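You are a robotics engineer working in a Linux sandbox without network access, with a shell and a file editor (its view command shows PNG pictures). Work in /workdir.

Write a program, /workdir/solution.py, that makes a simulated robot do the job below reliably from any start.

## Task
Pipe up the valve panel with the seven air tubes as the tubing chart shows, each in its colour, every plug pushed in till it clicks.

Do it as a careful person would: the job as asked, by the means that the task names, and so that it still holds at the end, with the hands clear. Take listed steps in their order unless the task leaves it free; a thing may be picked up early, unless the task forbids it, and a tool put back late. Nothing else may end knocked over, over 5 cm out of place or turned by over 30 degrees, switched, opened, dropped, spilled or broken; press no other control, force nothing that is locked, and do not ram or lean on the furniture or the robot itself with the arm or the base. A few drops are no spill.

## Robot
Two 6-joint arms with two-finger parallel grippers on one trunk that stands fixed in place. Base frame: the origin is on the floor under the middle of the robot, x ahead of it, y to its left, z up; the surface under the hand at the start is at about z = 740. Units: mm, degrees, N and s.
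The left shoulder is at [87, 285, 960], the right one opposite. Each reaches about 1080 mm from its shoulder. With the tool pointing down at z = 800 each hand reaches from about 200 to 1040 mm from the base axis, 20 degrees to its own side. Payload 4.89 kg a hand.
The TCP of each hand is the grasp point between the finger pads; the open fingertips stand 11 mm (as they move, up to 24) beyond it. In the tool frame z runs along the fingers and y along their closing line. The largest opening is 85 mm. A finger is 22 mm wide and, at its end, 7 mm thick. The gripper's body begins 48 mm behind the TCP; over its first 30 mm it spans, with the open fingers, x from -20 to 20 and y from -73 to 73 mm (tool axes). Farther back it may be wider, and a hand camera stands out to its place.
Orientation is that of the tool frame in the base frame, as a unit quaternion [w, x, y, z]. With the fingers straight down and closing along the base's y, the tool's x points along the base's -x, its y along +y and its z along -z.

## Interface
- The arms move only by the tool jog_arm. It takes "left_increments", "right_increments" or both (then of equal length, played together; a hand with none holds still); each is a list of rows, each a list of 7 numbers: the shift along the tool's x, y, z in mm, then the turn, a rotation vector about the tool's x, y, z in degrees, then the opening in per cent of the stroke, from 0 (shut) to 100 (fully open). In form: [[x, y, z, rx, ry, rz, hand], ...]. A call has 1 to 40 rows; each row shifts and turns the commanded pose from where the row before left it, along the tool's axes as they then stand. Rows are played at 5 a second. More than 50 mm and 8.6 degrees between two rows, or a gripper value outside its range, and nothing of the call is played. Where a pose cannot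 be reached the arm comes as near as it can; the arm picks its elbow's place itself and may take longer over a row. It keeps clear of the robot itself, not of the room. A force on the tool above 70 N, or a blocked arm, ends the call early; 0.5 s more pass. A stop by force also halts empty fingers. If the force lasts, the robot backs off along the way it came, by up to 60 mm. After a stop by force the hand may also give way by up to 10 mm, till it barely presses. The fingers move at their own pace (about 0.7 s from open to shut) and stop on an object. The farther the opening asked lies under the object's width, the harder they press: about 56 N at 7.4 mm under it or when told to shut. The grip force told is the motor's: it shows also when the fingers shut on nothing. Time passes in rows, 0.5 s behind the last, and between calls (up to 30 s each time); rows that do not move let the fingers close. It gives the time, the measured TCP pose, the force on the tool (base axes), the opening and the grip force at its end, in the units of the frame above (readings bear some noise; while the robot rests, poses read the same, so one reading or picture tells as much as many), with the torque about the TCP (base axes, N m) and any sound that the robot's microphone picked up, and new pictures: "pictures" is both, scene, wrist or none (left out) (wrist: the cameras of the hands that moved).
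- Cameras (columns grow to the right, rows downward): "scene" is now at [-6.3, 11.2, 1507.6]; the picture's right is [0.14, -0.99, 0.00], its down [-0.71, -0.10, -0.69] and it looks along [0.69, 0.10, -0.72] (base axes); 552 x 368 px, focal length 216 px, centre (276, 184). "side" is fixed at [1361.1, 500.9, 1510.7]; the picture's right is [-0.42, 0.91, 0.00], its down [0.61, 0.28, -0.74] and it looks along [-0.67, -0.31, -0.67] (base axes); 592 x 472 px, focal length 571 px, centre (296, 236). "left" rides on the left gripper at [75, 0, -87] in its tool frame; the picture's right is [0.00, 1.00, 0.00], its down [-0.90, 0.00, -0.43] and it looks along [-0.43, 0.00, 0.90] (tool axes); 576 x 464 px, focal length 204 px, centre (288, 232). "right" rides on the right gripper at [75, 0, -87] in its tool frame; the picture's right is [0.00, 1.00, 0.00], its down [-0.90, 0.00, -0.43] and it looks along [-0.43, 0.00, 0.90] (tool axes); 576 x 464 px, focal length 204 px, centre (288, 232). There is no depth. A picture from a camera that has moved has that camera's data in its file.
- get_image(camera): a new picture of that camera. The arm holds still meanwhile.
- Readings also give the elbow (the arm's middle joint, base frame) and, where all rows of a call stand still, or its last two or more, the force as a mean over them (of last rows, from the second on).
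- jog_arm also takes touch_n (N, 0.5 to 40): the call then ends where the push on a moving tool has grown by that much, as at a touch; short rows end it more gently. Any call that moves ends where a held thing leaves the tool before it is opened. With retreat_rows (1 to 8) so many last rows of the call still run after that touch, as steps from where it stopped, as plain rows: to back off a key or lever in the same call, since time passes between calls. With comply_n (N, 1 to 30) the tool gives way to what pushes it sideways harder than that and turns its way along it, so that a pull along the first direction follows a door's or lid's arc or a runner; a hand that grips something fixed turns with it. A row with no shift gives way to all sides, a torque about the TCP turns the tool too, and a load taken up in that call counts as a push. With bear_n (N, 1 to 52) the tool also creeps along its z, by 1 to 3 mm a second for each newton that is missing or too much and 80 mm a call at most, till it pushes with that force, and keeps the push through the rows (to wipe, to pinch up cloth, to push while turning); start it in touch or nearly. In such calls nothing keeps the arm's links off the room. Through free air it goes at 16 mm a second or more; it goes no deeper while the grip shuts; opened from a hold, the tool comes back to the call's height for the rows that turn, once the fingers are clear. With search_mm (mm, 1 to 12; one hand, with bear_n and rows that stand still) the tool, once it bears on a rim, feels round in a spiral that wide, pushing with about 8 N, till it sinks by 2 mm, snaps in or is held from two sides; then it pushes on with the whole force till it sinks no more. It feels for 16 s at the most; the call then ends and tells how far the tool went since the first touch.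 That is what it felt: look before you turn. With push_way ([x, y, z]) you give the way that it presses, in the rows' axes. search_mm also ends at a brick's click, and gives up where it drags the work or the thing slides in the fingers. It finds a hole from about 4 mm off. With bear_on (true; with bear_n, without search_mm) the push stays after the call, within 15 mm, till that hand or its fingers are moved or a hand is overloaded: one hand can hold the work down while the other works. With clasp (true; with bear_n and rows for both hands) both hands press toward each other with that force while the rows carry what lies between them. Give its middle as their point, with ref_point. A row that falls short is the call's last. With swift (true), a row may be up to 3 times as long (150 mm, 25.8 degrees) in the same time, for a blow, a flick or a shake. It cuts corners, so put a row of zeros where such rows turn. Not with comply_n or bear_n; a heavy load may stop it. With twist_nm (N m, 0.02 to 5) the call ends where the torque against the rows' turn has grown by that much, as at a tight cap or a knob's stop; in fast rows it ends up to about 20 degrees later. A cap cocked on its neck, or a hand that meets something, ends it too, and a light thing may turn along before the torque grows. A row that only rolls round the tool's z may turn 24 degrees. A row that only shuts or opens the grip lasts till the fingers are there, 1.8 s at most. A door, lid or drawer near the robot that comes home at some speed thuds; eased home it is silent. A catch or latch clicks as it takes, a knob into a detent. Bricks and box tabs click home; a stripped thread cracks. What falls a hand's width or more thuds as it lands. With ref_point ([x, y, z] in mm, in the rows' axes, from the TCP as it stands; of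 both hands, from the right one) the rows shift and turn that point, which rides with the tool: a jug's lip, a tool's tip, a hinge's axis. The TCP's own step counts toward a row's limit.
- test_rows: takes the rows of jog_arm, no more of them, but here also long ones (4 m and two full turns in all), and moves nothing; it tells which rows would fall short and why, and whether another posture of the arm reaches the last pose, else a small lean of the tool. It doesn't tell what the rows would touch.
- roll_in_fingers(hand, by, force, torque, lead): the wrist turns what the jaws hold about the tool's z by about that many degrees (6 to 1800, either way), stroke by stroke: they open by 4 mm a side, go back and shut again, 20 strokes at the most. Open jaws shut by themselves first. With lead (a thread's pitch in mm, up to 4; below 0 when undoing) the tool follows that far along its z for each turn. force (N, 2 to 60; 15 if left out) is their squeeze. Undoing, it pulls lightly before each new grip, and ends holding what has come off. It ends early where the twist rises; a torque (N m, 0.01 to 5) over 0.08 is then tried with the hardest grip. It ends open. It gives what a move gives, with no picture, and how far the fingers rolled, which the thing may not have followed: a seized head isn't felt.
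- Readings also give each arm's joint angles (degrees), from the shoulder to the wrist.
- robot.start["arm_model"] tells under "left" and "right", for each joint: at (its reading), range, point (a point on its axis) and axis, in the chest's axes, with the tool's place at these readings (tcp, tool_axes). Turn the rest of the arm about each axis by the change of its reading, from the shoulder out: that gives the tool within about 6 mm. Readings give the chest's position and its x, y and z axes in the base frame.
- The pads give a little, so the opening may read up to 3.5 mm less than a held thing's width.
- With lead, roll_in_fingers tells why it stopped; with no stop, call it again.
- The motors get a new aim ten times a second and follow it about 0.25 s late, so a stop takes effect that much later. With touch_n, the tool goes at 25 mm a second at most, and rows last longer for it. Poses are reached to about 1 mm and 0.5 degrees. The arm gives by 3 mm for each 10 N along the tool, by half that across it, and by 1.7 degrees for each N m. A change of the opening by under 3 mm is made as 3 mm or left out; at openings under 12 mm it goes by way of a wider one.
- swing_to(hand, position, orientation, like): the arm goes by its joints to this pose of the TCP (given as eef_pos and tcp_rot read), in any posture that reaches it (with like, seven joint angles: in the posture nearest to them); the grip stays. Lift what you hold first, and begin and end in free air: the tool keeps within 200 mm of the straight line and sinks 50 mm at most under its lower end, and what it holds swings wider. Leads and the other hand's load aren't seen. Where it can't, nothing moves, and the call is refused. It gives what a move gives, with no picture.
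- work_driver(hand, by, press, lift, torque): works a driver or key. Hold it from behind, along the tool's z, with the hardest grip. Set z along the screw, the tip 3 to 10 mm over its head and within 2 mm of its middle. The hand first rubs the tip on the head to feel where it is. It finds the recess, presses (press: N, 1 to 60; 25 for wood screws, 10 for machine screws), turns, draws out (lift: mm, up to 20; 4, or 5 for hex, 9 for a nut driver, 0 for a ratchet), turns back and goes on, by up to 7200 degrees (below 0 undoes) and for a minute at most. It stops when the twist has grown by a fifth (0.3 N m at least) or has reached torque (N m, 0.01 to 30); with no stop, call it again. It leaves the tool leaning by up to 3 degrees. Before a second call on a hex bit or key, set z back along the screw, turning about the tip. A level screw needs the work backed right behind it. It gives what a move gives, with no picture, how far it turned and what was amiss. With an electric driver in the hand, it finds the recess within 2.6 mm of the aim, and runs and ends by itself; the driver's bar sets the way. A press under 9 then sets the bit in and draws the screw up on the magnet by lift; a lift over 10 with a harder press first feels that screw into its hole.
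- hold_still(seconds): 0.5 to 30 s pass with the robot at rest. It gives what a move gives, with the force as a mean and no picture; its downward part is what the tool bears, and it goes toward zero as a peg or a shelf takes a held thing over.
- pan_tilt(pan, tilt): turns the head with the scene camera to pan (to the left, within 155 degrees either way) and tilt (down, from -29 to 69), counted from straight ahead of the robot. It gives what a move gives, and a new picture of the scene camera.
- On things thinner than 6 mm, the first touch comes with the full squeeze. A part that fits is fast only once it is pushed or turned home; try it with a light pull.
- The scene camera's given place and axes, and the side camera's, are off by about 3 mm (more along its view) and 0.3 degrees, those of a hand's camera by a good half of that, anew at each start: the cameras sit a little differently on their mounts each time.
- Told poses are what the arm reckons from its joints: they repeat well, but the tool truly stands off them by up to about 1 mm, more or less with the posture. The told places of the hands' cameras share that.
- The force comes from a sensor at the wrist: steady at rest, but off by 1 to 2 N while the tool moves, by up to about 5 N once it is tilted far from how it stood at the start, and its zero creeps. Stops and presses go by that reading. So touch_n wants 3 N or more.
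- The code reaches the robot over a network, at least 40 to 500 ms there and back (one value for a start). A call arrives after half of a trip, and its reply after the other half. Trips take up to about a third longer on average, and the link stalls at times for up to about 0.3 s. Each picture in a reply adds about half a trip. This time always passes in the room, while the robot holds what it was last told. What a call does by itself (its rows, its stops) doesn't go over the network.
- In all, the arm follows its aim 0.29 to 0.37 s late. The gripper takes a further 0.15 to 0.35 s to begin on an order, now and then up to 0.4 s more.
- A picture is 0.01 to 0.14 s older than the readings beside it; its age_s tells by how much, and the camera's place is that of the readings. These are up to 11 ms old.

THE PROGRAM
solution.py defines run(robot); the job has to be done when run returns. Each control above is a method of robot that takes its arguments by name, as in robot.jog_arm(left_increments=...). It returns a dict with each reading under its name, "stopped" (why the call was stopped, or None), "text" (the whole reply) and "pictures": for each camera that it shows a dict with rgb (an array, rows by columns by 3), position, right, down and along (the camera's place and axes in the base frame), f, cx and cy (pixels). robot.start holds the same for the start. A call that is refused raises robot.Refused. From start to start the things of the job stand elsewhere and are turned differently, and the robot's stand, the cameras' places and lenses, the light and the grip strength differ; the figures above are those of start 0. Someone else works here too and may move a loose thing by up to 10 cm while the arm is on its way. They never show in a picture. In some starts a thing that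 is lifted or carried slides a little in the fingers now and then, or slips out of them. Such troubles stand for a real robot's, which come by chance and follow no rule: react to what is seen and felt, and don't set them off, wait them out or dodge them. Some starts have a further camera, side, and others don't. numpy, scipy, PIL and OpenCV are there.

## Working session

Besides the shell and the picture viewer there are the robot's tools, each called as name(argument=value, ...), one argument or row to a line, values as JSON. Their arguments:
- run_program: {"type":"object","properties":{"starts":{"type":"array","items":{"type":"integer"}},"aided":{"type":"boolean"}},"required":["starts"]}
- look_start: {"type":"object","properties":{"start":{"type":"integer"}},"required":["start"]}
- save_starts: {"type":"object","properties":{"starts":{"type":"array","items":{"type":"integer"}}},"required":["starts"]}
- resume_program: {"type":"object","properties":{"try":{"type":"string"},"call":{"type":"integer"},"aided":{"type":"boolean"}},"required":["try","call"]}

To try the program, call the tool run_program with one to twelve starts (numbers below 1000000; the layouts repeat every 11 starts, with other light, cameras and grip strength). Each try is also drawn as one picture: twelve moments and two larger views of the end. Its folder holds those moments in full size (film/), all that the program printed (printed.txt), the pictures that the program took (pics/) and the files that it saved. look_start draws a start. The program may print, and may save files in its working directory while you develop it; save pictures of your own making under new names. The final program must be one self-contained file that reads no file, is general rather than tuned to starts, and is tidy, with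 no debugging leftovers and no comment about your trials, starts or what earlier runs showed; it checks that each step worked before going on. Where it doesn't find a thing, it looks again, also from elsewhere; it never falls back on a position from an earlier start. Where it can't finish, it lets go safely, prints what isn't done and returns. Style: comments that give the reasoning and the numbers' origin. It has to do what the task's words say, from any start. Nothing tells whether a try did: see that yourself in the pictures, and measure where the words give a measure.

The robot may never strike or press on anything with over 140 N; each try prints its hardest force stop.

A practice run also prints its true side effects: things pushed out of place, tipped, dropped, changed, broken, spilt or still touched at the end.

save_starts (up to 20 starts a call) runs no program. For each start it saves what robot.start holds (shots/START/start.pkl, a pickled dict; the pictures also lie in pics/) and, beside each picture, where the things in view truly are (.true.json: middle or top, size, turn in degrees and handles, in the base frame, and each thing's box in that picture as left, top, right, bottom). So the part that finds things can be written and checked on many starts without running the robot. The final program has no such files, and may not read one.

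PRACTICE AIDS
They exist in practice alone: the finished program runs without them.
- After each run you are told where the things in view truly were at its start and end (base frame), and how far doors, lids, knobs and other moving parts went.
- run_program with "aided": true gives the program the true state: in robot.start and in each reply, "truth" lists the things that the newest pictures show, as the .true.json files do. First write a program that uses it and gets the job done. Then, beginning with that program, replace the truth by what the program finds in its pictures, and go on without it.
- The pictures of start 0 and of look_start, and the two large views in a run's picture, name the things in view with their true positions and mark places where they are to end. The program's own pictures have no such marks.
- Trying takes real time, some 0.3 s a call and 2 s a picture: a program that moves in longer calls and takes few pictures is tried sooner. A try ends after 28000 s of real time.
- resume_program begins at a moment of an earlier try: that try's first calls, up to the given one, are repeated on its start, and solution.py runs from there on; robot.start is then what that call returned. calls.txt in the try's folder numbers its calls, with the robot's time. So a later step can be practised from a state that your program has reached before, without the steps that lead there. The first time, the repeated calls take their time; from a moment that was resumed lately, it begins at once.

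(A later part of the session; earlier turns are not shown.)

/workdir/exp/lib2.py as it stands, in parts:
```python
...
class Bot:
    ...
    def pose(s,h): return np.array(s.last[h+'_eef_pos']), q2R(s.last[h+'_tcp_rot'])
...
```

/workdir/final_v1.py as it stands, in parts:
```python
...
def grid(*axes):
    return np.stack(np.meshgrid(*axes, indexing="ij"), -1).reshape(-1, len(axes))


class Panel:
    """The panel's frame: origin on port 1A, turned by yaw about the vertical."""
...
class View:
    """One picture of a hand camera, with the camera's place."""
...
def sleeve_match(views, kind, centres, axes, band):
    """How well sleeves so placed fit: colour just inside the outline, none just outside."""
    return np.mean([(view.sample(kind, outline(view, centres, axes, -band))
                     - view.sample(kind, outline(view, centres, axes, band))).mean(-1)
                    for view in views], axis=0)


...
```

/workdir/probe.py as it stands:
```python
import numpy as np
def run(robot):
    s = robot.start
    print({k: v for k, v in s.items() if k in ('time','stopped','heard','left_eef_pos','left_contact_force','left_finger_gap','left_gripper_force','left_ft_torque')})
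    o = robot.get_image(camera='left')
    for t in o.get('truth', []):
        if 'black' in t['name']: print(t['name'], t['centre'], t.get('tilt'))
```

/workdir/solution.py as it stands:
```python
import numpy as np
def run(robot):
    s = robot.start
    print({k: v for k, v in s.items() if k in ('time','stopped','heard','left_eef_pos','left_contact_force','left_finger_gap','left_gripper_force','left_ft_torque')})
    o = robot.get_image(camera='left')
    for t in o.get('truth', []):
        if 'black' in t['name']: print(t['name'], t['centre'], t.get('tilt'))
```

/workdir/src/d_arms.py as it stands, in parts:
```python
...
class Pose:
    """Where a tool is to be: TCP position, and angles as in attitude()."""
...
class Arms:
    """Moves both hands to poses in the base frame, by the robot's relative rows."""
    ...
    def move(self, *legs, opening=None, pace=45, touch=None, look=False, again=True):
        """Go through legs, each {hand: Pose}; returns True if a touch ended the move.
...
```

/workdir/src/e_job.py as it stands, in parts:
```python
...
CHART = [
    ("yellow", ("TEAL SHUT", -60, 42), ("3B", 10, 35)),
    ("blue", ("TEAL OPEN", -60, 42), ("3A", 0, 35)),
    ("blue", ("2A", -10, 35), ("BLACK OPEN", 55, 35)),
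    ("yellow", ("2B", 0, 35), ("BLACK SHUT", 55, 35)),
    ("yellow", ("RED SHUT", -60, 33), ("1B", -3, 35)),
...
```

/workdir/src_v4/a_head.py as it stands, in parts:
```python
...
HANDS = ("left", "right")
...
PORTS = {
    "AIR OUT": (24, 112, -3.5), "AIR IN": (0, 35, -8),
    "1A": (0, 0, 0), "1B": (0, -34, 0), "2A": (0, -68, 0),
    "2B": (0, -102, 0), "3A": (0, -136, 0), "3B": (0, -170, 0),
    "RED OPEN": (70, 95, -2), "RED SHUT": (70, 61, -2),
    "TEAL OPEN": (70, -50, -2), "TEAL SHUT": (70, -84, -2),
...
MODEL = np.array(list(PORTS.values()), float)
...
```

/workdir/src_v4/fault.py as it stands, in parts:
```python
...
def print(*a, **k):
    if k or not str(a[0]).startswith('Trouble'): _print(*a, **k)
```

resume_program(
  try="036_start49",
  call=256,
  aided=true,
)

```text
start 49: the program ran to its end; ended at 778 s after 1 calls; force stops 1, the hardest at 70 N; side effects: none; picture: runs/039_start49/film.png
truly, at the start (base frame, mm): black air tube middle [753.0, 18.0, 745.0]; black tube plug middle [757.0, 184.0, 746.0], turned 2.0 degrees; black tube plug middle [738.0, -149.0, 746.0], turned 177.0 degrees; blue air tube middle [766.0, 156.0, 744.0]; blue tube plug middle [759.0, 323.0, 746.0], turned 0.0 degrees; blue tube plug middle [765.0, -10.0, 746.0], turned 177.0 degrees; yellow air tube middle [693.0, -336.0, 745.0]; yellow tube plug middle [723.0, -177.0, 746.0], turned -26.0 degrees; yellow tube plug middle [735.0, -491.0, 746.0], turned -145.0 degrees; blue air tube middle [748.0, 80.0, 743.0]; blue tube plug middle [793.0, 241.0, 746.0], turned -43.0 degrees; blue tube plug middle [705.0, -81.0, 746.0], turned -47.0 degrees; yellow air tube middle [761.0, -375.0, 744.0]; yellow tube plug middle [734.0, -211.0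, 746.0], turned -160.0 degrees; yellow tube plug middle [785.0, -540.0, 746.0], turned 6.0 degrees; blue air tube middle [690.0, 185.0, 743.0]
truly, at the end (base frame, mm): black air tube middle [733.0, 20.0, 745.0]; black tube plug middle [745.0, 186.0, 747.0], turned -7.0 degrees; black tube plug middle [727.0, -147.0, 747.0], turned -179.0 degrees; blue air tube middle [903.0, -19.0, 875.0]; blue tube plug middle [908.0, 42.0, 800.0], turned 68.0 degrees; blue tube plug middle [838.0, -54.0, 802.0], turned 58.0 degrees; yellow air tube middle [916.0, -206.0, 843.0]; yellow tube plug middle [908.0, -137.0, 800.0], turned -26.0 degrees; yellow tube plug middle [838.0, -223.0, 802.0], turned 154.0 degrees; blue air tube middle [912.0, -165.0, 866.0]; blue tube plug middle [908.0, -104.0, 800.0], turned -85.0 degrees; blue tube plug middle [838.0, -189.0, 802.0], turned -154.0 degrees; yellow air tube middle [903.0, -207.0, 873.0]; yellow tube plug middle [908.0, -282.0, 800.0], turned 79.0 degrees; yellow tube plug middle [838.0, -155.0, 802.0], turned 154.0 degrees; blue air tube middle [897.0, -169.0, 877.0]
{'stopped': "stopped in row 8 (left hand): the force on the tool changed by as much as was asked; the commanded pose now lies on the row's line, as far along as the tool got", 'time': 777.7, 'left_eef_pos': [744.4, 179.7, 764.6], 'left_contact_force': [-0.3, -0.2, 0.7], 'left_ft_torque': [0.03, -0.02, 0.01], 'left_finger_gap': 12.8, 'left_gripper_force': 5.4}
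black air tube [733.0, 20.0, 745.0] None
black tube plug [745.0, 186.0, 747.0] 90
black tube plug [727.0, -147.0, 747.0] 90
```

resume_program(
  try="036_start49",
  call=255,
  aided=true,
)

```text
start 49: the program ran to its end; ended at 775 s after 1 calls; force stops 1, the hardest at 70 N; side effects: none; picture: runs/040_start49/film.png
truly, at the start (base frame, mm): black air tube middle [753.0, 18.0, 745.0]; black tube plug middle [757.0, 184.0, 746.0], turned 2.0 degrees; black tube plug middle [738.0, -149.0, 746.0], turned 177.0 degrees; blue air tube middle [766.0, 156.0, 744.0]; blue tube plug middle [759.0, 323.0, 746.0], turned 0.0 degrees; blue tube plug middle [765.0, -10.0, 746.0], turned 177.0 degrees; yellow air tube middle [693.0, -336.0, 745.0]; yellow tube plug middle [723.0, -177.0, 746.0], turned -26.0 degrees; yellow tube plug middle [735.0, -491.0, 746.0], turned -145.0 degrees; blue air tube middle [748.0, 80.0, 743.0]; blue tube plug middle [793.0, 241.0, 746.0], turned -43.0 degrees; blue tube plug middle [705.0, -81.0, 746.0], turned -47.0 degrees; yellow air tube middle [761.0, -375.0, 744.0]; yellow tube plug middle [734.0, -211.0, 746.0], turned -160.0 degrees; yellow tube plug middle [785.0, -540.0, 746.0], turned 6.0 degrees; blue air tube middle [690.0, 185.0, 743.0]
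truly, at the end (base frame, mm): black air tube middle [733.0, 20.0, 744.0]; black tube plug middle [746.0, 186.0, 747.0], turned -6.0 degrees; black tube plug middle [727.0, -147.0, 747.0], turned -179.0 degrees; blue air tube middle [903.0, -19.0, 875.0]; blue tube plug middle [908.0, 42.0, 800.0], turned 68.0 degrees; blue tube plug middle [838.0, -54.0, 802.0], turned 58.0 degrees; yellow air tube middle [916.0, -206.0, 843.0]; yellow tube plug middle [908.0, -137.0, 800.0], turned -26.0 degrees; yellow tube plug middle [838.0, -223.0, 802.0], turned 154.0 degrees; blue air tube middle [912.0, -165.0, 866.0]; blue tube plug middle [908.0, -104.0, 800.0], turned -85.0 degrees; blue tube plug middle [838.0, -189.0, 802.0], turned -154.0 degrees; yellow air tube middle [903.0, -207.0, 873.0]; yellow tube plug middle [908.0, -282.0, 800.0], turned 79.0 degrees; yellow tube plug middle [838.0, -155.0, 802.0], turned 154.0 degrees; blue air tube middle [897.0, -169.0, 877.0]
{'stopped': None, 'time': 775.4, 'left_eef_pos': [744.5, 179.7, 782.0], 'left_contact_force': [-0.5, -0.6, 0.3], 'left_ft_torque': [0.06, -0.06, 0.0], 'left_finger_gap': 22.0, 'left_gripper_force': 0.0}
black air tube [733.0, 20.0, 744.0] None
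black tube plug [746.0, 186.0, 747.0] 90
black tube plug [727.0, -147.0, 747.0] 90
```

```bash
cd /workdir && cp final_v1.py solution.py; grep -h 'pick:7' runs/037_start49/debug.txt | grep -v ' pick:723' | cut -c1-150 | awk '/TOUCH/ || /pick:729/' ; echo; python - <<'E'
import glob,re,numpy as np
g=[]
for f in sorted(glob.glob('runs/024_*/debug.txt')+glob.glob('runs/030_*/debug.txt')):
    for l in open(f):
        if ' pick:' in l and 'TOUCH' in l:
            m=re.search(r'F \[([^]]*)\] gap ([\d.]+)',l); z=re.search(r'[LR] \[([^]]*)\]',l)[1].split()[2]
            g.append((float(m[2]),float(m[1].split(',')[2]),float(z),f[5:16]))
a=np.array([x[:3] for x in g]); print(len(a)); print(np.percentile(a,[0,5,25,50,75,95,100],axis=0))
print(sorted(g)[:12])
E
```

```text
#10 34.5 pick:729 R [ 730.8 -484.6  764.2] err [ 0.4 -0.5  3.1] az 125 ln 0.4 bk 0 F [-0.3, 0.0, 1.3] gap 21.5  stopped in row 8 (right hand): TOUCH; 
#57 179.0 pick:729 L [790.9 235.6 764.3] err [-0.3  0.2  5.3] az -101 ln -0.1 bk -0 F [-0.4, 0.1, 1.1] gap 22.0  stopped in row 8 (left hand): TOUCH; 
#97 296.4 pick:729 L [753.6 315.5 764.2] err [-0.8 -0.3  5.2] az -99 ln -0.0 bk 0 F [-0.3, 0.2, 1.2] gap 22.3  stopped in row 8 (left hand): TOUCH; th
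#144 449.4 pick:729 R [ 735.  -217.1  764.1] err [ 0.1 -0.1  3. ] az -73 ln -0.0 bk -0 F [-0.7, -0.2, 1.1] gap 22.3  stopped in row 8 (right hand): TO
#184 576.0 pick:729 R [ 791.1 -455.   764.3] err [ 0.4 -0.4  3.2] az 110 ln -0.2 bk 0 F [0.2, 0.2, 1.2] gap 19.7  stopped in row 8 (right hand): TOUCH
#223 696.4 pick:729 L [721.7 342.5 764.5] err [ 0.2 -0.2  5.5] az -101 ln -0.2 bk -0 F [-0.2, -0.3, 1.1] gap 19.1  stopped in row 8 (left hand): TOUCH
#261 809.5 pick:729 L [744.8 180.2 764.3] err [0.2 0.  5.3] az -98 ln -0.0 bk 0 F [-1.0, -0.2, 0.8] gap 19.1  stopped in row 8 (left hand): TOUCH; the

158
[[ 1.80000e+01 -7.00000e-01  7.63300e+02]
 [ 1.84000e+01  1.00000e-01  7.63600e+02]
 [ 1.92000e+01  6.00000e-01  7.63900e+02]
 [ 2.08000e+01  9.00000e-01  7.64100e+02]
 [ 2.23000e+01  1.40000e+00  7.64300e+02]
 [ 2.24000e+01  1.81500e+00  7.64715e+02]
 [ 2.25000e+01  4.10000e+00  7.95500e+02]]
[(18.0, 0.6, 764.2, '030_start38'), (18.3, 0.2, 764.6, '024_start11'), (18.3, 1.2, 764.0, '030_start40'), (18.3, 1.3, 764.1, '030_start40'), (18.3, 1.6, 764.0, '030_start40'), (18.3, 2.1, 764.4, '024_start11'), (18.4, 0.3, 764.6, '024_start20'), (18.4, 0.7, 765.0, '024_start20'), (18.4, 1.1, 763.9, '024_start20'), (18.4, 1.6, 764.3, '030_start38'), (18.4, 1.6, 764.4, '030_start38'), (18.4, 2.0, 764.5, '024_start21')]
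```

```bash
cd /workdir && python - <<'E'
for run in ('036_start49',):
    L=[l.split() for l in open(f'runs/{run}/calls.txt')]
    t=[0]+[float(l[1]) for l in L]
    line=''
    for i,l in enumerate(L):
        line+=f" {l[0]}:{t[i+1]-t[i]:.1f}{'i' if l[3]=='get_image' else ''}"
        if len(line)>170: print(line); line=''
    print(line)
E
grep 'push\|probe\|=====' runs/037_start49/debug.txt
```

```text
 1:3.2 2:3.9 3:2.6 4:4.1 5:4.6 6:2.4 7:6.8 8:1.0 9:3.0 10:2.5 11:1.5 12:4.6 13:2.9 14:5.0 15:1.8 16:1.8 17:0.2i 18:8.6 19:2.8 20:2.8 21:2.8 22:0.1i 23:3.7 24:1.8 25:1.7 26:5.0
 27:1.6 28:1.4 29:4.7 30:1.8 31:1.8 32:0.2i 33:2.0 34:1.8 35:1.6 36:3.5 37:6.6 38:1.3 39:9.6 40:1.1 41:8.8 42:2.6 43:2.5 44:2.8 45:2.6 46:2.6 47:2.7 48:2.0 49:8.8 50:1.7 51:4.6
 52:2.4 53:6.0 54:1.0 55:3.0 56:2.4 57:1.5 58:4.9 59:1.3 60:5.0 61:1.8 62:1.8 63:0.1i 64:1.9 65:1.6 66:1.8 67:5.0 68:1.5 69:1.4 70:4.8 71:1.8 72:1.9 73:0.1i 74:2.3 75:1.7 76:1.8
 77:3.2 78:6.4 79:1.2 80:13.6 81:1.1 82:15.4 83:2.6 84:2.6 85:2.6 86:2.8 87:2.6 88:2.5 89:2.6 90:2.8 91:1.4 92:8.7 93:2.2 94:4.8 95:2.3 96:5.0 97:1.1 98:2.9 99:2.4 100:1.3
 101:4.8 102:7.2 103:5.0 104:1.8 105:1.8 106:0.1i 107:1.9 108:1.7 109:1.8 110:5.0 111:1.6 112:1.4 113:4.7 114:1.8 115:1.8 116:0.2i 117:2.1 118:1.5 119:1.8 120:3.4 121:6.6 122:1.3
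 123:4.1 124:1.1 125:8.8 126:2.6 127:2.7 128:2.6 129:2.8 130:1.3 131:8.8 132:4.1 133:2.5 134:5.0 135:1.1 136:2.9 137:2.6 138:1.4 139:4.9 140:7.2 141:4.9 142:1.9 143:1.8 144:0.1i
 145:1.6 146:1.8 147:1.6 148:5.0 149:1.6 150:1.3 151:4.8 152:1.8 153:1.8 154:0.1i 155:1.9 156:1.5 157:1.6 158:3.2 159:6.4 160:1.2 161:3.9 162:1.2 163:8.5 164:2.6 165:2.8 166:2.5
 167:2.6 168:2.8 169:1.4 170:8.8 171:0.9 172:4.2 173:2.4 174:6.1 175:1.1 176:3.0 177:2.4 178:1.4 179:4.8 180:2.3 181:5.0 182:1.8 183:1.8 184:0.2i 185:1.6 186:1.8 187:1.6 188:5.0
 189:1.7 190:1.4 191:4.8 192:1.8 193:1.8 194:0.1i 195:2.1 196:1.8 197:1.7 198:3.8 199:6.4 200:1.3 201:7.7 202:1.1 203:14.9 204:2.6 205:2.7 206:2.6 207:2.8 208:1.3 209:8.8 210:4.2
 211:2.3 212:5.6 213:1.0 214:3.0 215:2.3 216:1.1 217:4.8 218:2.0 219:5.0 220:1.8 221:1.8 222:0.1i 223:1.8 224:1.6 225:1.5 226:5.1 227:1.5 228:1.4 229:4.8 230:1.8 231:1.9 232:0.1i
 233:2.0 234:1.8 235:1.7 236:3.2 237:6.4 238:1.3 239:8.3 240:1.1 241:7.2 242:2.5 243:2.6 244:2.8 245:2.6 246:2.6 247:1.1 248:1.9 249:8.7 250:1.2 251:4.4 252:2.5 253:4.7 254:1.1
 255:3.0 256:2.3 257:0.7 258:2.3 259:1.4 260:4.8 261:2.4 262:5.6 263:1.1 264:2.9 265:2.5 266:1.3 267:4.6 268:2.0 269:5.0 270:1.8 271:1.8 272:0.1i 273:3.3 274:1.8 275:2.3 276:5.0
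 277:1.5 278:1.4 279:4.8 280:1.8 281:1.8 282:0.1i 283:4.6 284:1.8 285:1.6 286:3.6 287:6.8 288:1.2 289:11.4 290:1.2 291:7.9 292:2.6 293:2.7 294:2.6 295:2.8 296:1.4 297:8.7 298:1.4
 299:4.6
      ===== yellow [('TEAL SHUT', -60, 42), ('3B', 10, 35)]
      probe left 0 depth 4.51 sunk 2.8
      probe right 0 depth 3.86 sunk 1.2
      push right 34 depth 9.16 
      push right 43 depth 16.26 snap
      push left 34 depth 8.71 
      push left 43 depth 11.11 
      push left 52 depth 17.91 snap
      ===== blue [('TEAL OPEN', -60, 42), ('3A', 0, 35)]
      probe left 0 depth 4.71 sunk 0.6
      probe right 0 depth 4.76 sunk 4.5
      push left 34 depth 14.21 snap
      push right 34 depth 9.86 
      push right 43 depth 15.46 snap
      ===== blue [('2A', -10, 35), ('BLACK OPEN', 55, 35)]
      probe left 0 depth 6.02 sunk 1.5
      probe right 0 depth 3.56 sunk 4.4
      push right 34 depth 9.06 
      push right 43 depth 14.96 snap
      push left 34 depth 10.02 
      push left 43 depth 11.72 
      push left 52 depth 17.22 snap
      ===== yellow [('2B', 0, 35), ('BLACK SHUT', 55, 35)]
      probe left 0 depth 8.32 sunk 4.1
      probe right 0 depth 7.16 sunk 7.7
      push left 34 depth 14.62 snap
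      push right 34 depth 9.66 
      push right 43 depth 15.96 snap
      ===== yellow [('RED SHUT', -60, 33), ('1B', -3, 35)]
      probe left 0 depth 8.45 sunk 3.1
      probe right 0 depth 10.36 sunk 5.6
      push right 34 depth 16.46 snap
      push left 34 depth 15.25 snap
      ===== blue [('RED OPEN', -60, 33), ('1A', -3, 35)]
      probe left 0 depth 6.15 sunk 7.5
      probe right 0 depth 9.36 sunk 4.4
      push right 34 depth 14.46 snap
      push left 34 depth 13.35 snap
      ===== black [('AIR OUT', -85, 33), ('AIR IN', 0, 35)]
      probe left 0 depth 9.15 sunk 4.4
      probe right 0 depth 7.96 sunk 7.3
      push left 34 depth 15.05 snap
      push right 34 depth 14.86 snap
```

```bash
cd /workdir && cp probe.py solution.py; cat > src/inspect_.py <<'E'

def DEBUG(*a): pass
def DEBUG_MOVE(*a): pass
def run(robot):
    arms = Arms(robot); seen = {}
    def note(o):
        for t in o.get('truth', []):
            if 'plug' in t['name']:
                c = np.array(t['centre'], float)
                if all(np.linalg.norm(c - k) > 5 for k in seen): seen[tuple(c)] = (t['name'].split()[0], t['tilt'])
    note(robot.start)
    mid = (arms.pose['left'].position + arms.pose['right'].position) / 2
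    a1 = np.array([mid[0] + 120, mid[1] + 50, 797.])
    for l, r in (((20, 200, -60), (20, -330, 60)), ((-40, 60, 0), (-40, -200, 0)), ((60, 130, 90), (60, -270, -90)), ((40, 60, 60), (40, -200, -60))):
        arms.move({h: Pose(a1 + (p[0], p[1], 190), p[2], 0) for h, p in zip(HANDS, (l, r))})
        for h in HANDS: note(robot.get_image(camera=h))
        if len(seen) >= 14: break
    P = np.array(list(seen)); names = list(PORTS)
    o = np.median([p - MODEL[np.linalg.norm((a1 + MODEL - p)[:, :2], axis=1).argmin()] for p in P], axis=0)
    want = {e[0]: c for c, *ends in CHART for e in ends}; got = {}
    for p, (c, tilt) in seen.items():
        d = p - o - MODEL; i = np.linalg.norm(d[:, :2], axis=1).argmin(); got[names[i]] = (c, np.abs(d[i]).max(), tilt)
    print('plugs', len(seen), 'ports', len(got), 'colours right', sum(got[n][0] == want[n] for n in got), '1A z %.0f' % o[2],
          'worst off %.1f mm' % max(g[1] for g in got.values()), 'worst tilt', max(g[2] for g in got.values()), 'unseen', [n for n in want if n not in got])
E
cat src/a_head.py src/b_geom.py src/c_vision.py src/d_arms.py src/e_job.py src/inspect_.py > inspect_build.py; python -m py_compile inspect_build.py; for s in 41 42 43 44 45 46 47 48 49 50 51; do tail -1 runs/036_start$s/calls.txt; done | tr '\n' ';'
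```

```text
284 820.3 s jog_arm;285 961.3 s jog_arm;286 825.2 s jog_arm;294 862.2 s jog_arm;293 894.6 s jog_arm;287 853.4 s jog_arm;280 912.6 s jog_arm;283 841.0 s jog_arm;299 908.7 s jog_arm;282 810.4 s jog_arm;279 900.7 s jog_arm;
```

resume_program(
  try="036_start49",
  call=247,
  aided=true,
)

```text
start 49: the program ran to its end; ended at 748 s after 1 calls; force stops 1, the hardest at 70 N; side effects: air line blue b a is still touched; air line blue b b is still touched; picture: runs/041_start49/film.png
truly, at the start (base frame, mm): black air tube middle [753.0, 18.0, 745.0]; black tube plug middle [757.0, 184.0, 746.0], turned 2.0 degrees; black tube plug middle [738.0, -149.0, 746.0], turned 177.0 degrees; blue air tube middle [766.0, 156.0, 744.0]; blue tube plug middle [759.0, 323.0, 746.0], turned 0.0 degrees; blue tube plug middle [765.0, -10.0, 746.0], turned 177.0 degrees; yellow air tube middle [693.0, -336.0, 745.0]; yellow tube plug middle [723.0, -177.0, 746.0], turned -26.0 degrees; yellow tube plug middle [735.0, -491.0, 746.0], turned -145.0 degrees; blue air tube middle [748.0, 80.0, 743.0]; blue tube plug middle [793.0, 241.0, 746.0], turned -43.0 degrees; blue tube plug middle [705.0, -81.0, 746.0], turned -47.0 degrees; yellow air tube middle [761.0, -375.0, 744.0]; yellow tube plug middle [734.0, -211.0, 746.0], turned -160.0 degrees; yellow tube plug middle [785.0, -540.0, 746.0], turned 6.0 degrees; blue air tube middle [690.0, 185.0, 743.0]
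truly, at the end (base frame, mm): black air tube middle [733.0, 20.0, 744.0]; black tube plug middle [746.0, 186.0, 747.0], turned -6.0 degrees; black tube plug middle [727.0, -147.0, 747.0], turned -179.0 degrees; blue air tube middle [903.0, -19.0, 875.0]; blue tube plug middle [908.0, 42.0, 800.0], turned 68.0 degrees; blue tube plug middle [838.0, -54.0, 802.0], turned 58.0 degrees; yellow air tube middle [916.0, -206.0, 843.0]; yellow tube plug middle [908.0, -137.0, 800.0], turned -26.0 degrees; yellow tube plug middle [838.0, -223.0, 802.0], turned 154.0 degrees; blue air tube middle [912.0, -165.0, 866.0]; blue tube plug middle [908.0, -104.0, 800.0], turned -85.0 degrees; blue tube plug middle [838.0, -189.0, 802.0], turned -154.0 degrees; yellow air tube middle [903.0, -207.0, 873.0]; yellow tube plug middle [908.0, -282.0, 800.0], turned 79.0 degrees; yellow tube plug middle [838.0, -155.0, 802.0], turned 154.0 degrees; blue air tube middle [897.0, -169.0, 877.0]
{'stopped': 'stopped in row 4 (left hand): the force on the tool passed its limit at 70 N (the readings are from after the stop); the commanded pose is now the measured one', 'time': 747.9, 'left_eef_pos': [903.4, 48.4, 821.2], 'left_contact_force': [-1.5, 0.8, 3.6], 'left_ft_torque': [-0.11, 0.12, -0.08], 'left_finger_gap': 12.8, 'left_gripper_force': 62.9, 'heard': 'snap'}
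black air tube [733.0, 20.0, 744.0] None
black tube plug [746.0, 186.0, 747.0] 90
black tube plug [727.0, -147.0, 747.0] 90
```

```bash
cd /workdir && cp inspect_build.py solution.py
```

```text
(no output)
```

resume_program(
  try="036_start49",
  call=299,
  aided=true,
)

```text
start 49: the program crashed; ended at 925 s after 8 calls; force stops 0; side effects: none; picture: runs/042_start49/film.png
truly, at the start (base frame, mm): black air tube middle [753.0, 18.0, 745.0]; black tube plug middle [757.0, 184.0, 746.0], turned 2.0 degrees; black tube plug middle [738.0, -149.0, 746.0], turned 177.0 degrees; blue air tube middle [766.0, 156.0, 744.0]; blue tube plug middle [759.0, 323.0, 746.0], turned 0.0 degrees; blue tube plug middle [765.0, -10.0, 746.0], turned 177.0 degrees; yellow air tube middle [693.0, -336.0, 745.0]; yellow tube plug middle [723.0, -177.0, 746.0], turned -26.0 degrees; yellow tube plug middle [735.0, -491.0, 746.0], turned -145.0 degrees; blue air tube middle [748.0, 80.0, 743.0]; blue tube plug middle [793.0, 241.0, 746.0], turned -43.0 degrees; blue tube plug middle [705.0, -81.0, 746.0], turned -47.0 degrees; yellow air tube middle [761.0, -375.0, 744.0]; yellow tube plug middle [734.0, -211.0, 746.0], turned -160.0 degrees; yellow tube plug middle [785.0, -540.0, 746.0], turned 6.0 degrees; blue air tube middle [690.0, 185.0, 743.0]
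truly, at the end (base frame, mm): black air tube middle [906.0, -3.0, 838.0]; black tube plug middle [857.0, 74.0, 791.0], turned 76.0 degrees; black tube plug middle [840.0, -17.0, 796.0], turned 53.0 degrees; blue air tube middle [905.0, -19.0, 874.0]; blue tube plug middle [908.0, 42.0, 800.0], turned 68.0 degrees; blue tube plug middle [838.0, -54.0, 802.0], turned 58.0 degrees; yellow air tube middle [916.0, -206.0, 843.0]; yellow tube plug middle [908.0, -137.0, 800.0], turned -26.0 degrees; yellow tube plug middle [838.0, -223.0, 802.0], turned 154.0 degrees; blue air tube middle [912.0, -165.0, 866.0]; blue tube plug middle [908.0, -104.0, 800.0], turned -85.0 degrees; blue tube plug middle [838.0, -189.0, 802.0], turned -154.0 degrees; yellow air tube middle [903.0, -207.0, 873.0]; yellow tube plug middle [908.0, -282.0, 800.0], turned 79.0 degrees; yellow tube plug middle [838.0, -155.0, 802.0], turned 154.0 degrees; blue air tube middle [897.0, -169.0, 877.0]
Traceback (most recent call last):
  File "solution.py", line 1088, in run
    arms.move({h: Pose(a1 + (p[0], p[1], 190), p[2], 0) for h, p in zip(HANDS, (l, r))})
    ~~~~~~~~~^^^^^^^^^^^^^^^^^^^^^^^^^^^^^^^^^^^^^^^^^^^^^^^^^^^^^^^^^^^^^^^^^^^^^^^^^^^
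  File "solution.py", line 505, in move
    return self.move({h: paths[h][-1] for h in hands}, pace=pace, touch=touch, look=look, again=False)
           ~~~~~~~~~^^^^^^^^^^^^^^^^^^^^^^^^^^^^^^^^^^^^^^^^^^^^^^^^^^^^^^^^^^^^^^^^^^^^^^^^^^^^^^^^^^
  File "solution.py", line 507, in move
    raise Trouble("a hand fell %.0f mm short of its aim" % short)
<run_path>.Trouble: a hand fell 61 mm short of its aim
```

```bash
cd /workdir && cp final_v1.py solution.py; ls runs/042_start49 runs/042_start49/film runs/042_start49/pics | head -50; cat runs/042_start49/calls.txt | tail -12
```

```text
runs/042_start49:
calls.txt
film
film.png
pics
printed.txt
solution.py

runs/042_start49/film:
00_778s.png
01_778s.png
02_821s.png
03_821s.png
04_821s.png
05_869s.png
06_869s.png
07_917s.png
08_917s.png
09_917s.png
10_925s.png
11_925s.png

runs/042_start49/pics:
355_left.json
355_left.png
356_right.json
356_right.png
358_left.json
358_left.png
359_right.json
359_right.png
296 899.5 s jog_arm
297 908.2 s jog_arm
298 909.6 s jog_arm
299 914.2 s jog_arm
300 916.9 s jog_arm
301 917.0 s get_image
302 917.1 s get_image
303 920.3 s jog_arm
304 920.4 s get_image
305 920.5 s get_image
306 923.1 s jog_arm
307 924.5 s jog_arm
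```

View /workdir/runs/042_start49/film.png

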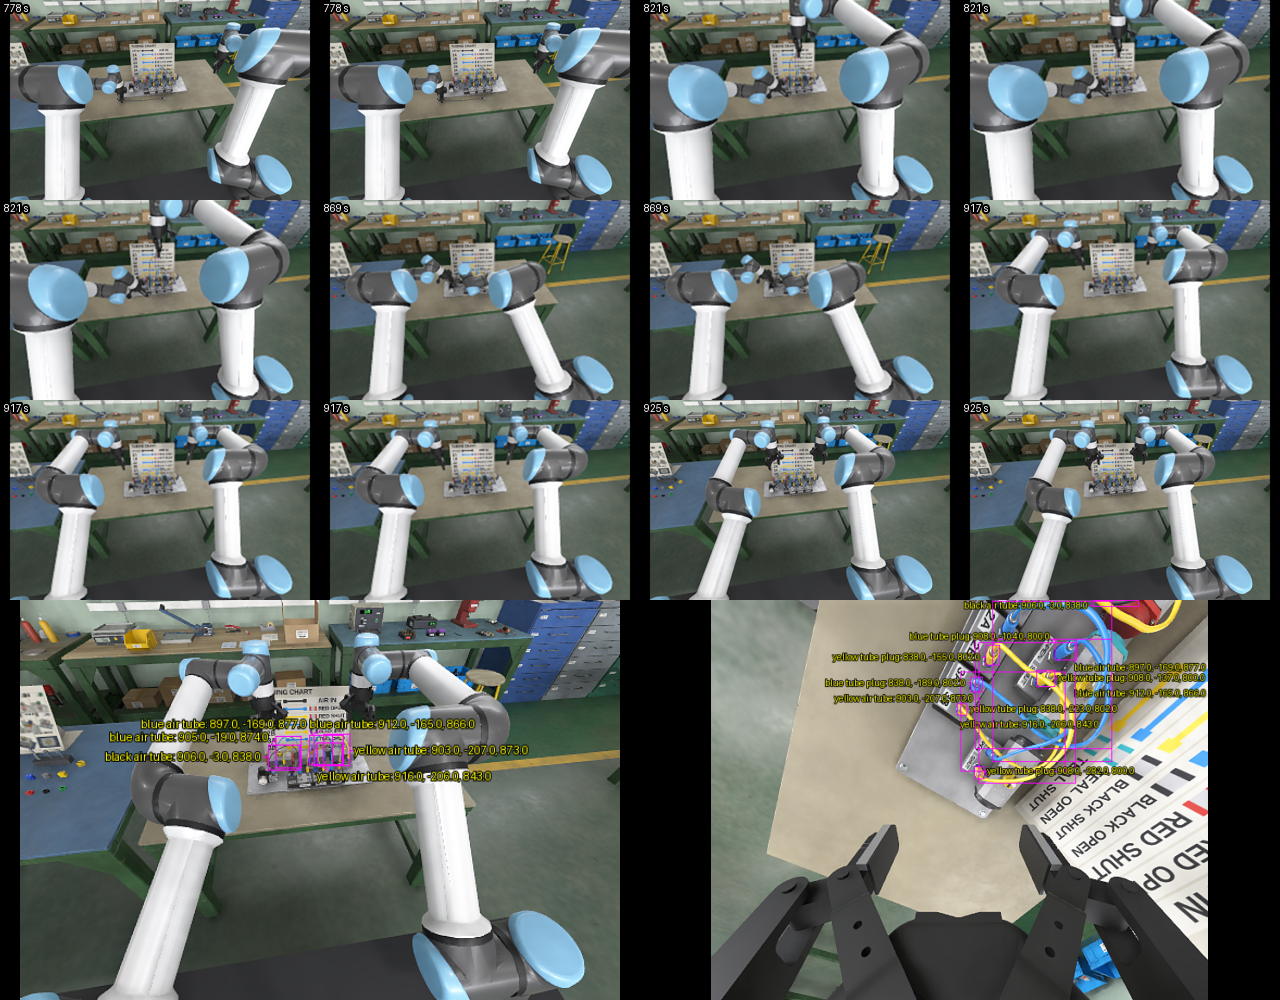

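```bash
cd /workdir && python - <<'E'
p='src/inspect_.py'; s=open(p).read()
s=s.replace("((60, 130, 90), (60, -270, -90)), ((40, 60, 60), (40, -200, -60))","((0, 100, -85), (0, -240, 85)), ((-60, 200, -20), (-60, -60, 20)), ((-60, -80, -20), (-60, -340, 20))")
s=s.replace("""        arms.move({h: Pose(a1 + (p[0], p[1], 190), p[2], 0) for h, p in zip(HANDS, (l, r))})
""","""        try: arms.move({h: Pose(a1 + (p[0], p[1], 190), p[2], 10) for h, p in zip(HANDS, (l, r))})
        except Trouble: pass
""")
s=s.replace("print('plugs'","print('replay time', robot.start['time'], 'plugs'")
open(p,'w').write(s)
E
cat src/a_head.py src/b_geom.py src/c_vision.py src/d_arms.py src/e_job.py src/inspect_.py > inspect_build.py; python -m py_compile inspect_build.py && cp inspect_build.py solution.py
```

```text
(no output)
```

resume_program(
  try="036_start41",
  call=284,
  aided=true,
)

```text
start 41: the program ran to its end; ended at 836 s after 15 calls; force stops 0; side effects: none; picture: runs/043_start41/film.png
truly, at the start (base frame, mm): black air tube middle [700.0, 105.0, 743.0]; black tube plug middle [689.0, 271.0, 746.0], turned -107.0 degrees; black tube plug middle [712.0, -62.0, 746.0], turned -33.0 degrees; blue air tube middle [721.0, 196.0, 743.0]; blue tube plug middle [730.0, 363.0, 746.0], turned 152.0 degrees; blue tube plug middle [719.0, 29.0, 746.0], turned 9.0 degrees; yellow air tube middle [671.0, -204.0, 743.0]; yellow tube plug middle [677.0, -37.0, 746.0], turned -21.0 degrees; yellow tube plug middle [664.0, -370.0, 746.0], turned -166.0 degrees; blue air tube middle [658.0, 278.0, 743.0]; blue tube plug middle [683.0, 443.0, 746.0], turned -163.0 degrees; blue tube plug middle [638.0, 112.0, 746.0], turned -23.0 degrees;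 yellow air tube middle [710.0, -301.0, 743.0]; yellow tube plug middle [689.0, -135.0, 746.0], turned -11.0 degrees; yellow tube plug middle [731.0, -466.0, 746.0], turned -157.0 degrees; blue air tube middle [618.0, 205.0, 743.0]
truly, at the end (base frame, mm): black air tube middle [837.0, 112.0, 871.0]; black tube plug middle [812.0, 159.0, 798.0], turned -106.0 degrees; black tube plug middle [788.0, 82.0, 794.0], turned -151.0 degrees; blue air tube middle [858.0, 77.0, 870.0]; blue tube plug middle [858.0, 142.0, 800.0], turned -81.0 degrees; blue tube plug middle [788.0, 47.0, 802.0], turned -158.0 degrees; yellow air tube middle [855.0, -108.0, 871.0]; yellow tube plug middle [788.0, -55.0, 802.0], turned -26.0 degrees; yellow tube plug middle [858.0, -182.0, 800.0], turned -102.0 degrees; blue air tube middle [847.0, -68.0, 876.0]; blue tube plug middle [788.0, -21.0, 802.0], turned -32.0 degrees; blue tube plug middle [858.0, -148.0, 800.0], turned -100.0 degrees; yellow air tube middle [853.0, 32.0, 868.0]; yellow tube plug middle [788.0, 12.0, 802.0], turned 19.0 degrees; yellow tube plug middle [858.0, 108.0, 800.0], turned 89.0 degrees; blue air tube middle [861.0, -62.0, 867.0]
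replay time 820.3 plugs 10 ports 10 colours right 10 1A z 802 worst off 1.0 mm worst tilt 2 unseen ['TEAL SHUT', '3B', 'TEAL OPEN', '3A']
```

```bash
cd /workdir && cp final_v1.py solution.py; python - <<'E'
import glob,cv2,numpy as np
fs=sorted(glob.glob('runs/036_start41/pics/*.png'))[-15:]
ims=[cv2.putText(cv2.resize(cv2.imread(f),(384,309)),f.split('/')[-1],(5,20),0,.6,(0,0,255),2) for f in fs]
cv2.imwrite('v/a.png',np.vstack([np.hstack(ims[i:i+4]+[ims[0]*0]*(4-len(ims[i:i+4]))) for i in range(0,15,4)]))
E
```

```text
(no output)
```

View /workdir/v/a.png

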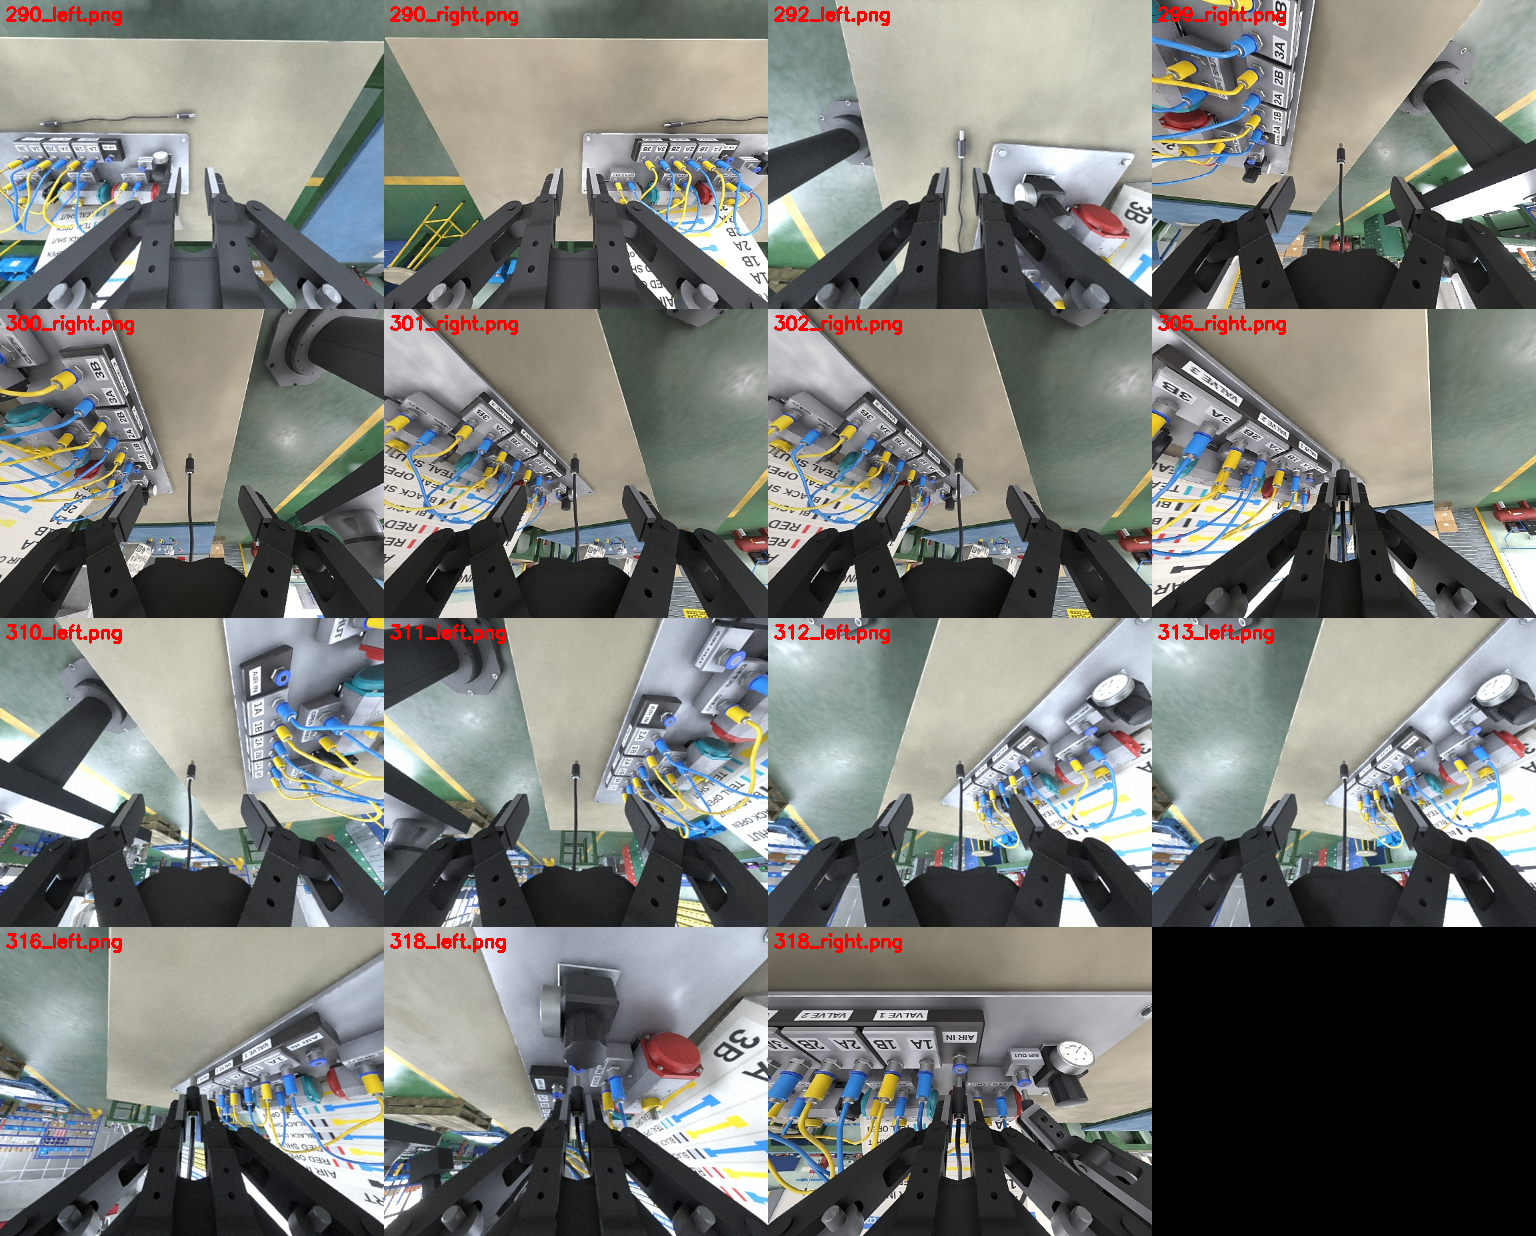

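```bash
cd /workdir && cat > endcheck.py <<'E'
import sys,glob,json,cv2,numpy as np
import final_v1 as S
# usage: endcheck.py run:x:y ...   (x, y of the seated AIR IN plug, from the truth list)
for a in sys.argv[1:]:
    run,x,y=a.split(':'); panel=S.Panel((float(x),float(y)-35,797),0)
    views=[]
    for f in sorted(glob.glob(f'runs/{run}/pics/*.png'))[-15:]:
        p=json.load(open(f[:-4]+'.json')); p['rgb']=cv2.imread(f)[...,::-1]; views.append(S.View(p))
    out=[];ms=[]
    for colour,*ends in S.CHART[:6]:
        for port,_,_ in ends:
            c=panel.port(port)+12*S.Z
            offs=S.grid(np.arange(-2,2.1,1),np.arange(-2,2.1,1),np.arange(-4,15,.5))
            m=np.array([S.sleeve_match([v],colour,c+offs,np.tile(-S.Z,(len(offs),1)),2) for v in views])
            top=np.argsort(-m.max(1))[:4]; mm=m[top].mean(0)
            out.append(offs[mm.argmax(),2]); ms.append(mm.max())
    print(run,'above seat mm',' '.join('%4.1f'%o for o in out),'| least match %.2f'%min(ms))
E
python endcheck.py 036_start41:788:82 036_start42:838:132 036_start43:838:181 036_start44:788:181 036_start45:738:32 036_start46:738:-18 036_start47:788:182 036_start48:738:31 036_start49:838:-18 036_start50:838:132 036_start51:788:82
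```

```text
036_start41 above seat mm  0.5  0.5  1.0  0.0  1.0  2.0  1.5  1.5  0.5  1.5 -1.0 -2.0 | least match 0.88
036_start42 above seat mm  0.5  0.5  0.0 -0.5 -1.5  0.0  1.0  2.5 -0.5  1.0 -1.0 -1.5 | least match 0.84
036_start43 above seat mm  0.5 -0.5 -2.5 -2.5 -3.0 -2.5 -1.0  2.0  2.0  0.0  0.0  1.0 | least match 0.69
036_start44 above seat mm  2.0 -2.0 -0.5 -1.5  0.5 -2.0  1.5 -0.5  0.5  1.5 -0.5  1.5 | least match 0.84
036_start45 above seat mm  3.5 -2.0 -2.5 -1.5 -1.0 -4.0  1.5  1.0  1.5  3.0 -1.5 -1.0 | least match 0.59
036_start46 above seat mm  1.0 -2.0 -3.0 -2.5 -1.0 -2.5  0.0  2.5 -0.5  0.0 -3.0 -3.0 | least match 0.33
036_start47 above seat mm  2.0  0.5 -1.5 -0.5 -1.5 -1.0  1.5 -1.0 -1.0  2.0 -1.5 -3.0 | least match 0.74
036_start48 above seat mm  2.0  3.0 -1.0 -3.5 -1.5 -1.0 -1.0  0.5  2.5  0.0 -1.0 -2.0 | least match 0.54
036_start49 above seat mm  0.0 -1.0 -1.5 -4.0 -2.0 -2.0 -1.5 -0.5 -2.0 -1.5 -2.5 -2.0 | least match 0.38
036_start50 above seat mm -1.0 -2.0 -2.5 -3.5 -3.0 -2.0 -2.0 -1.0 -1.5 -1.5 -3.5 -3.5 | least match 0.78
036_start51 above seat mm -1.5 -0.5 -1.0 -1.0 -4.0 -4.0  0.5  2.0 -1.5 -1.5 -3.0 -3.5 | least match 0.65
```

```bash
cd /workdir && cp final_v1.py solution.py && md5sum solution.py
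```

```text
da70a5dc954e0fc8b7f3f3e18644c5eb  solution.py
```

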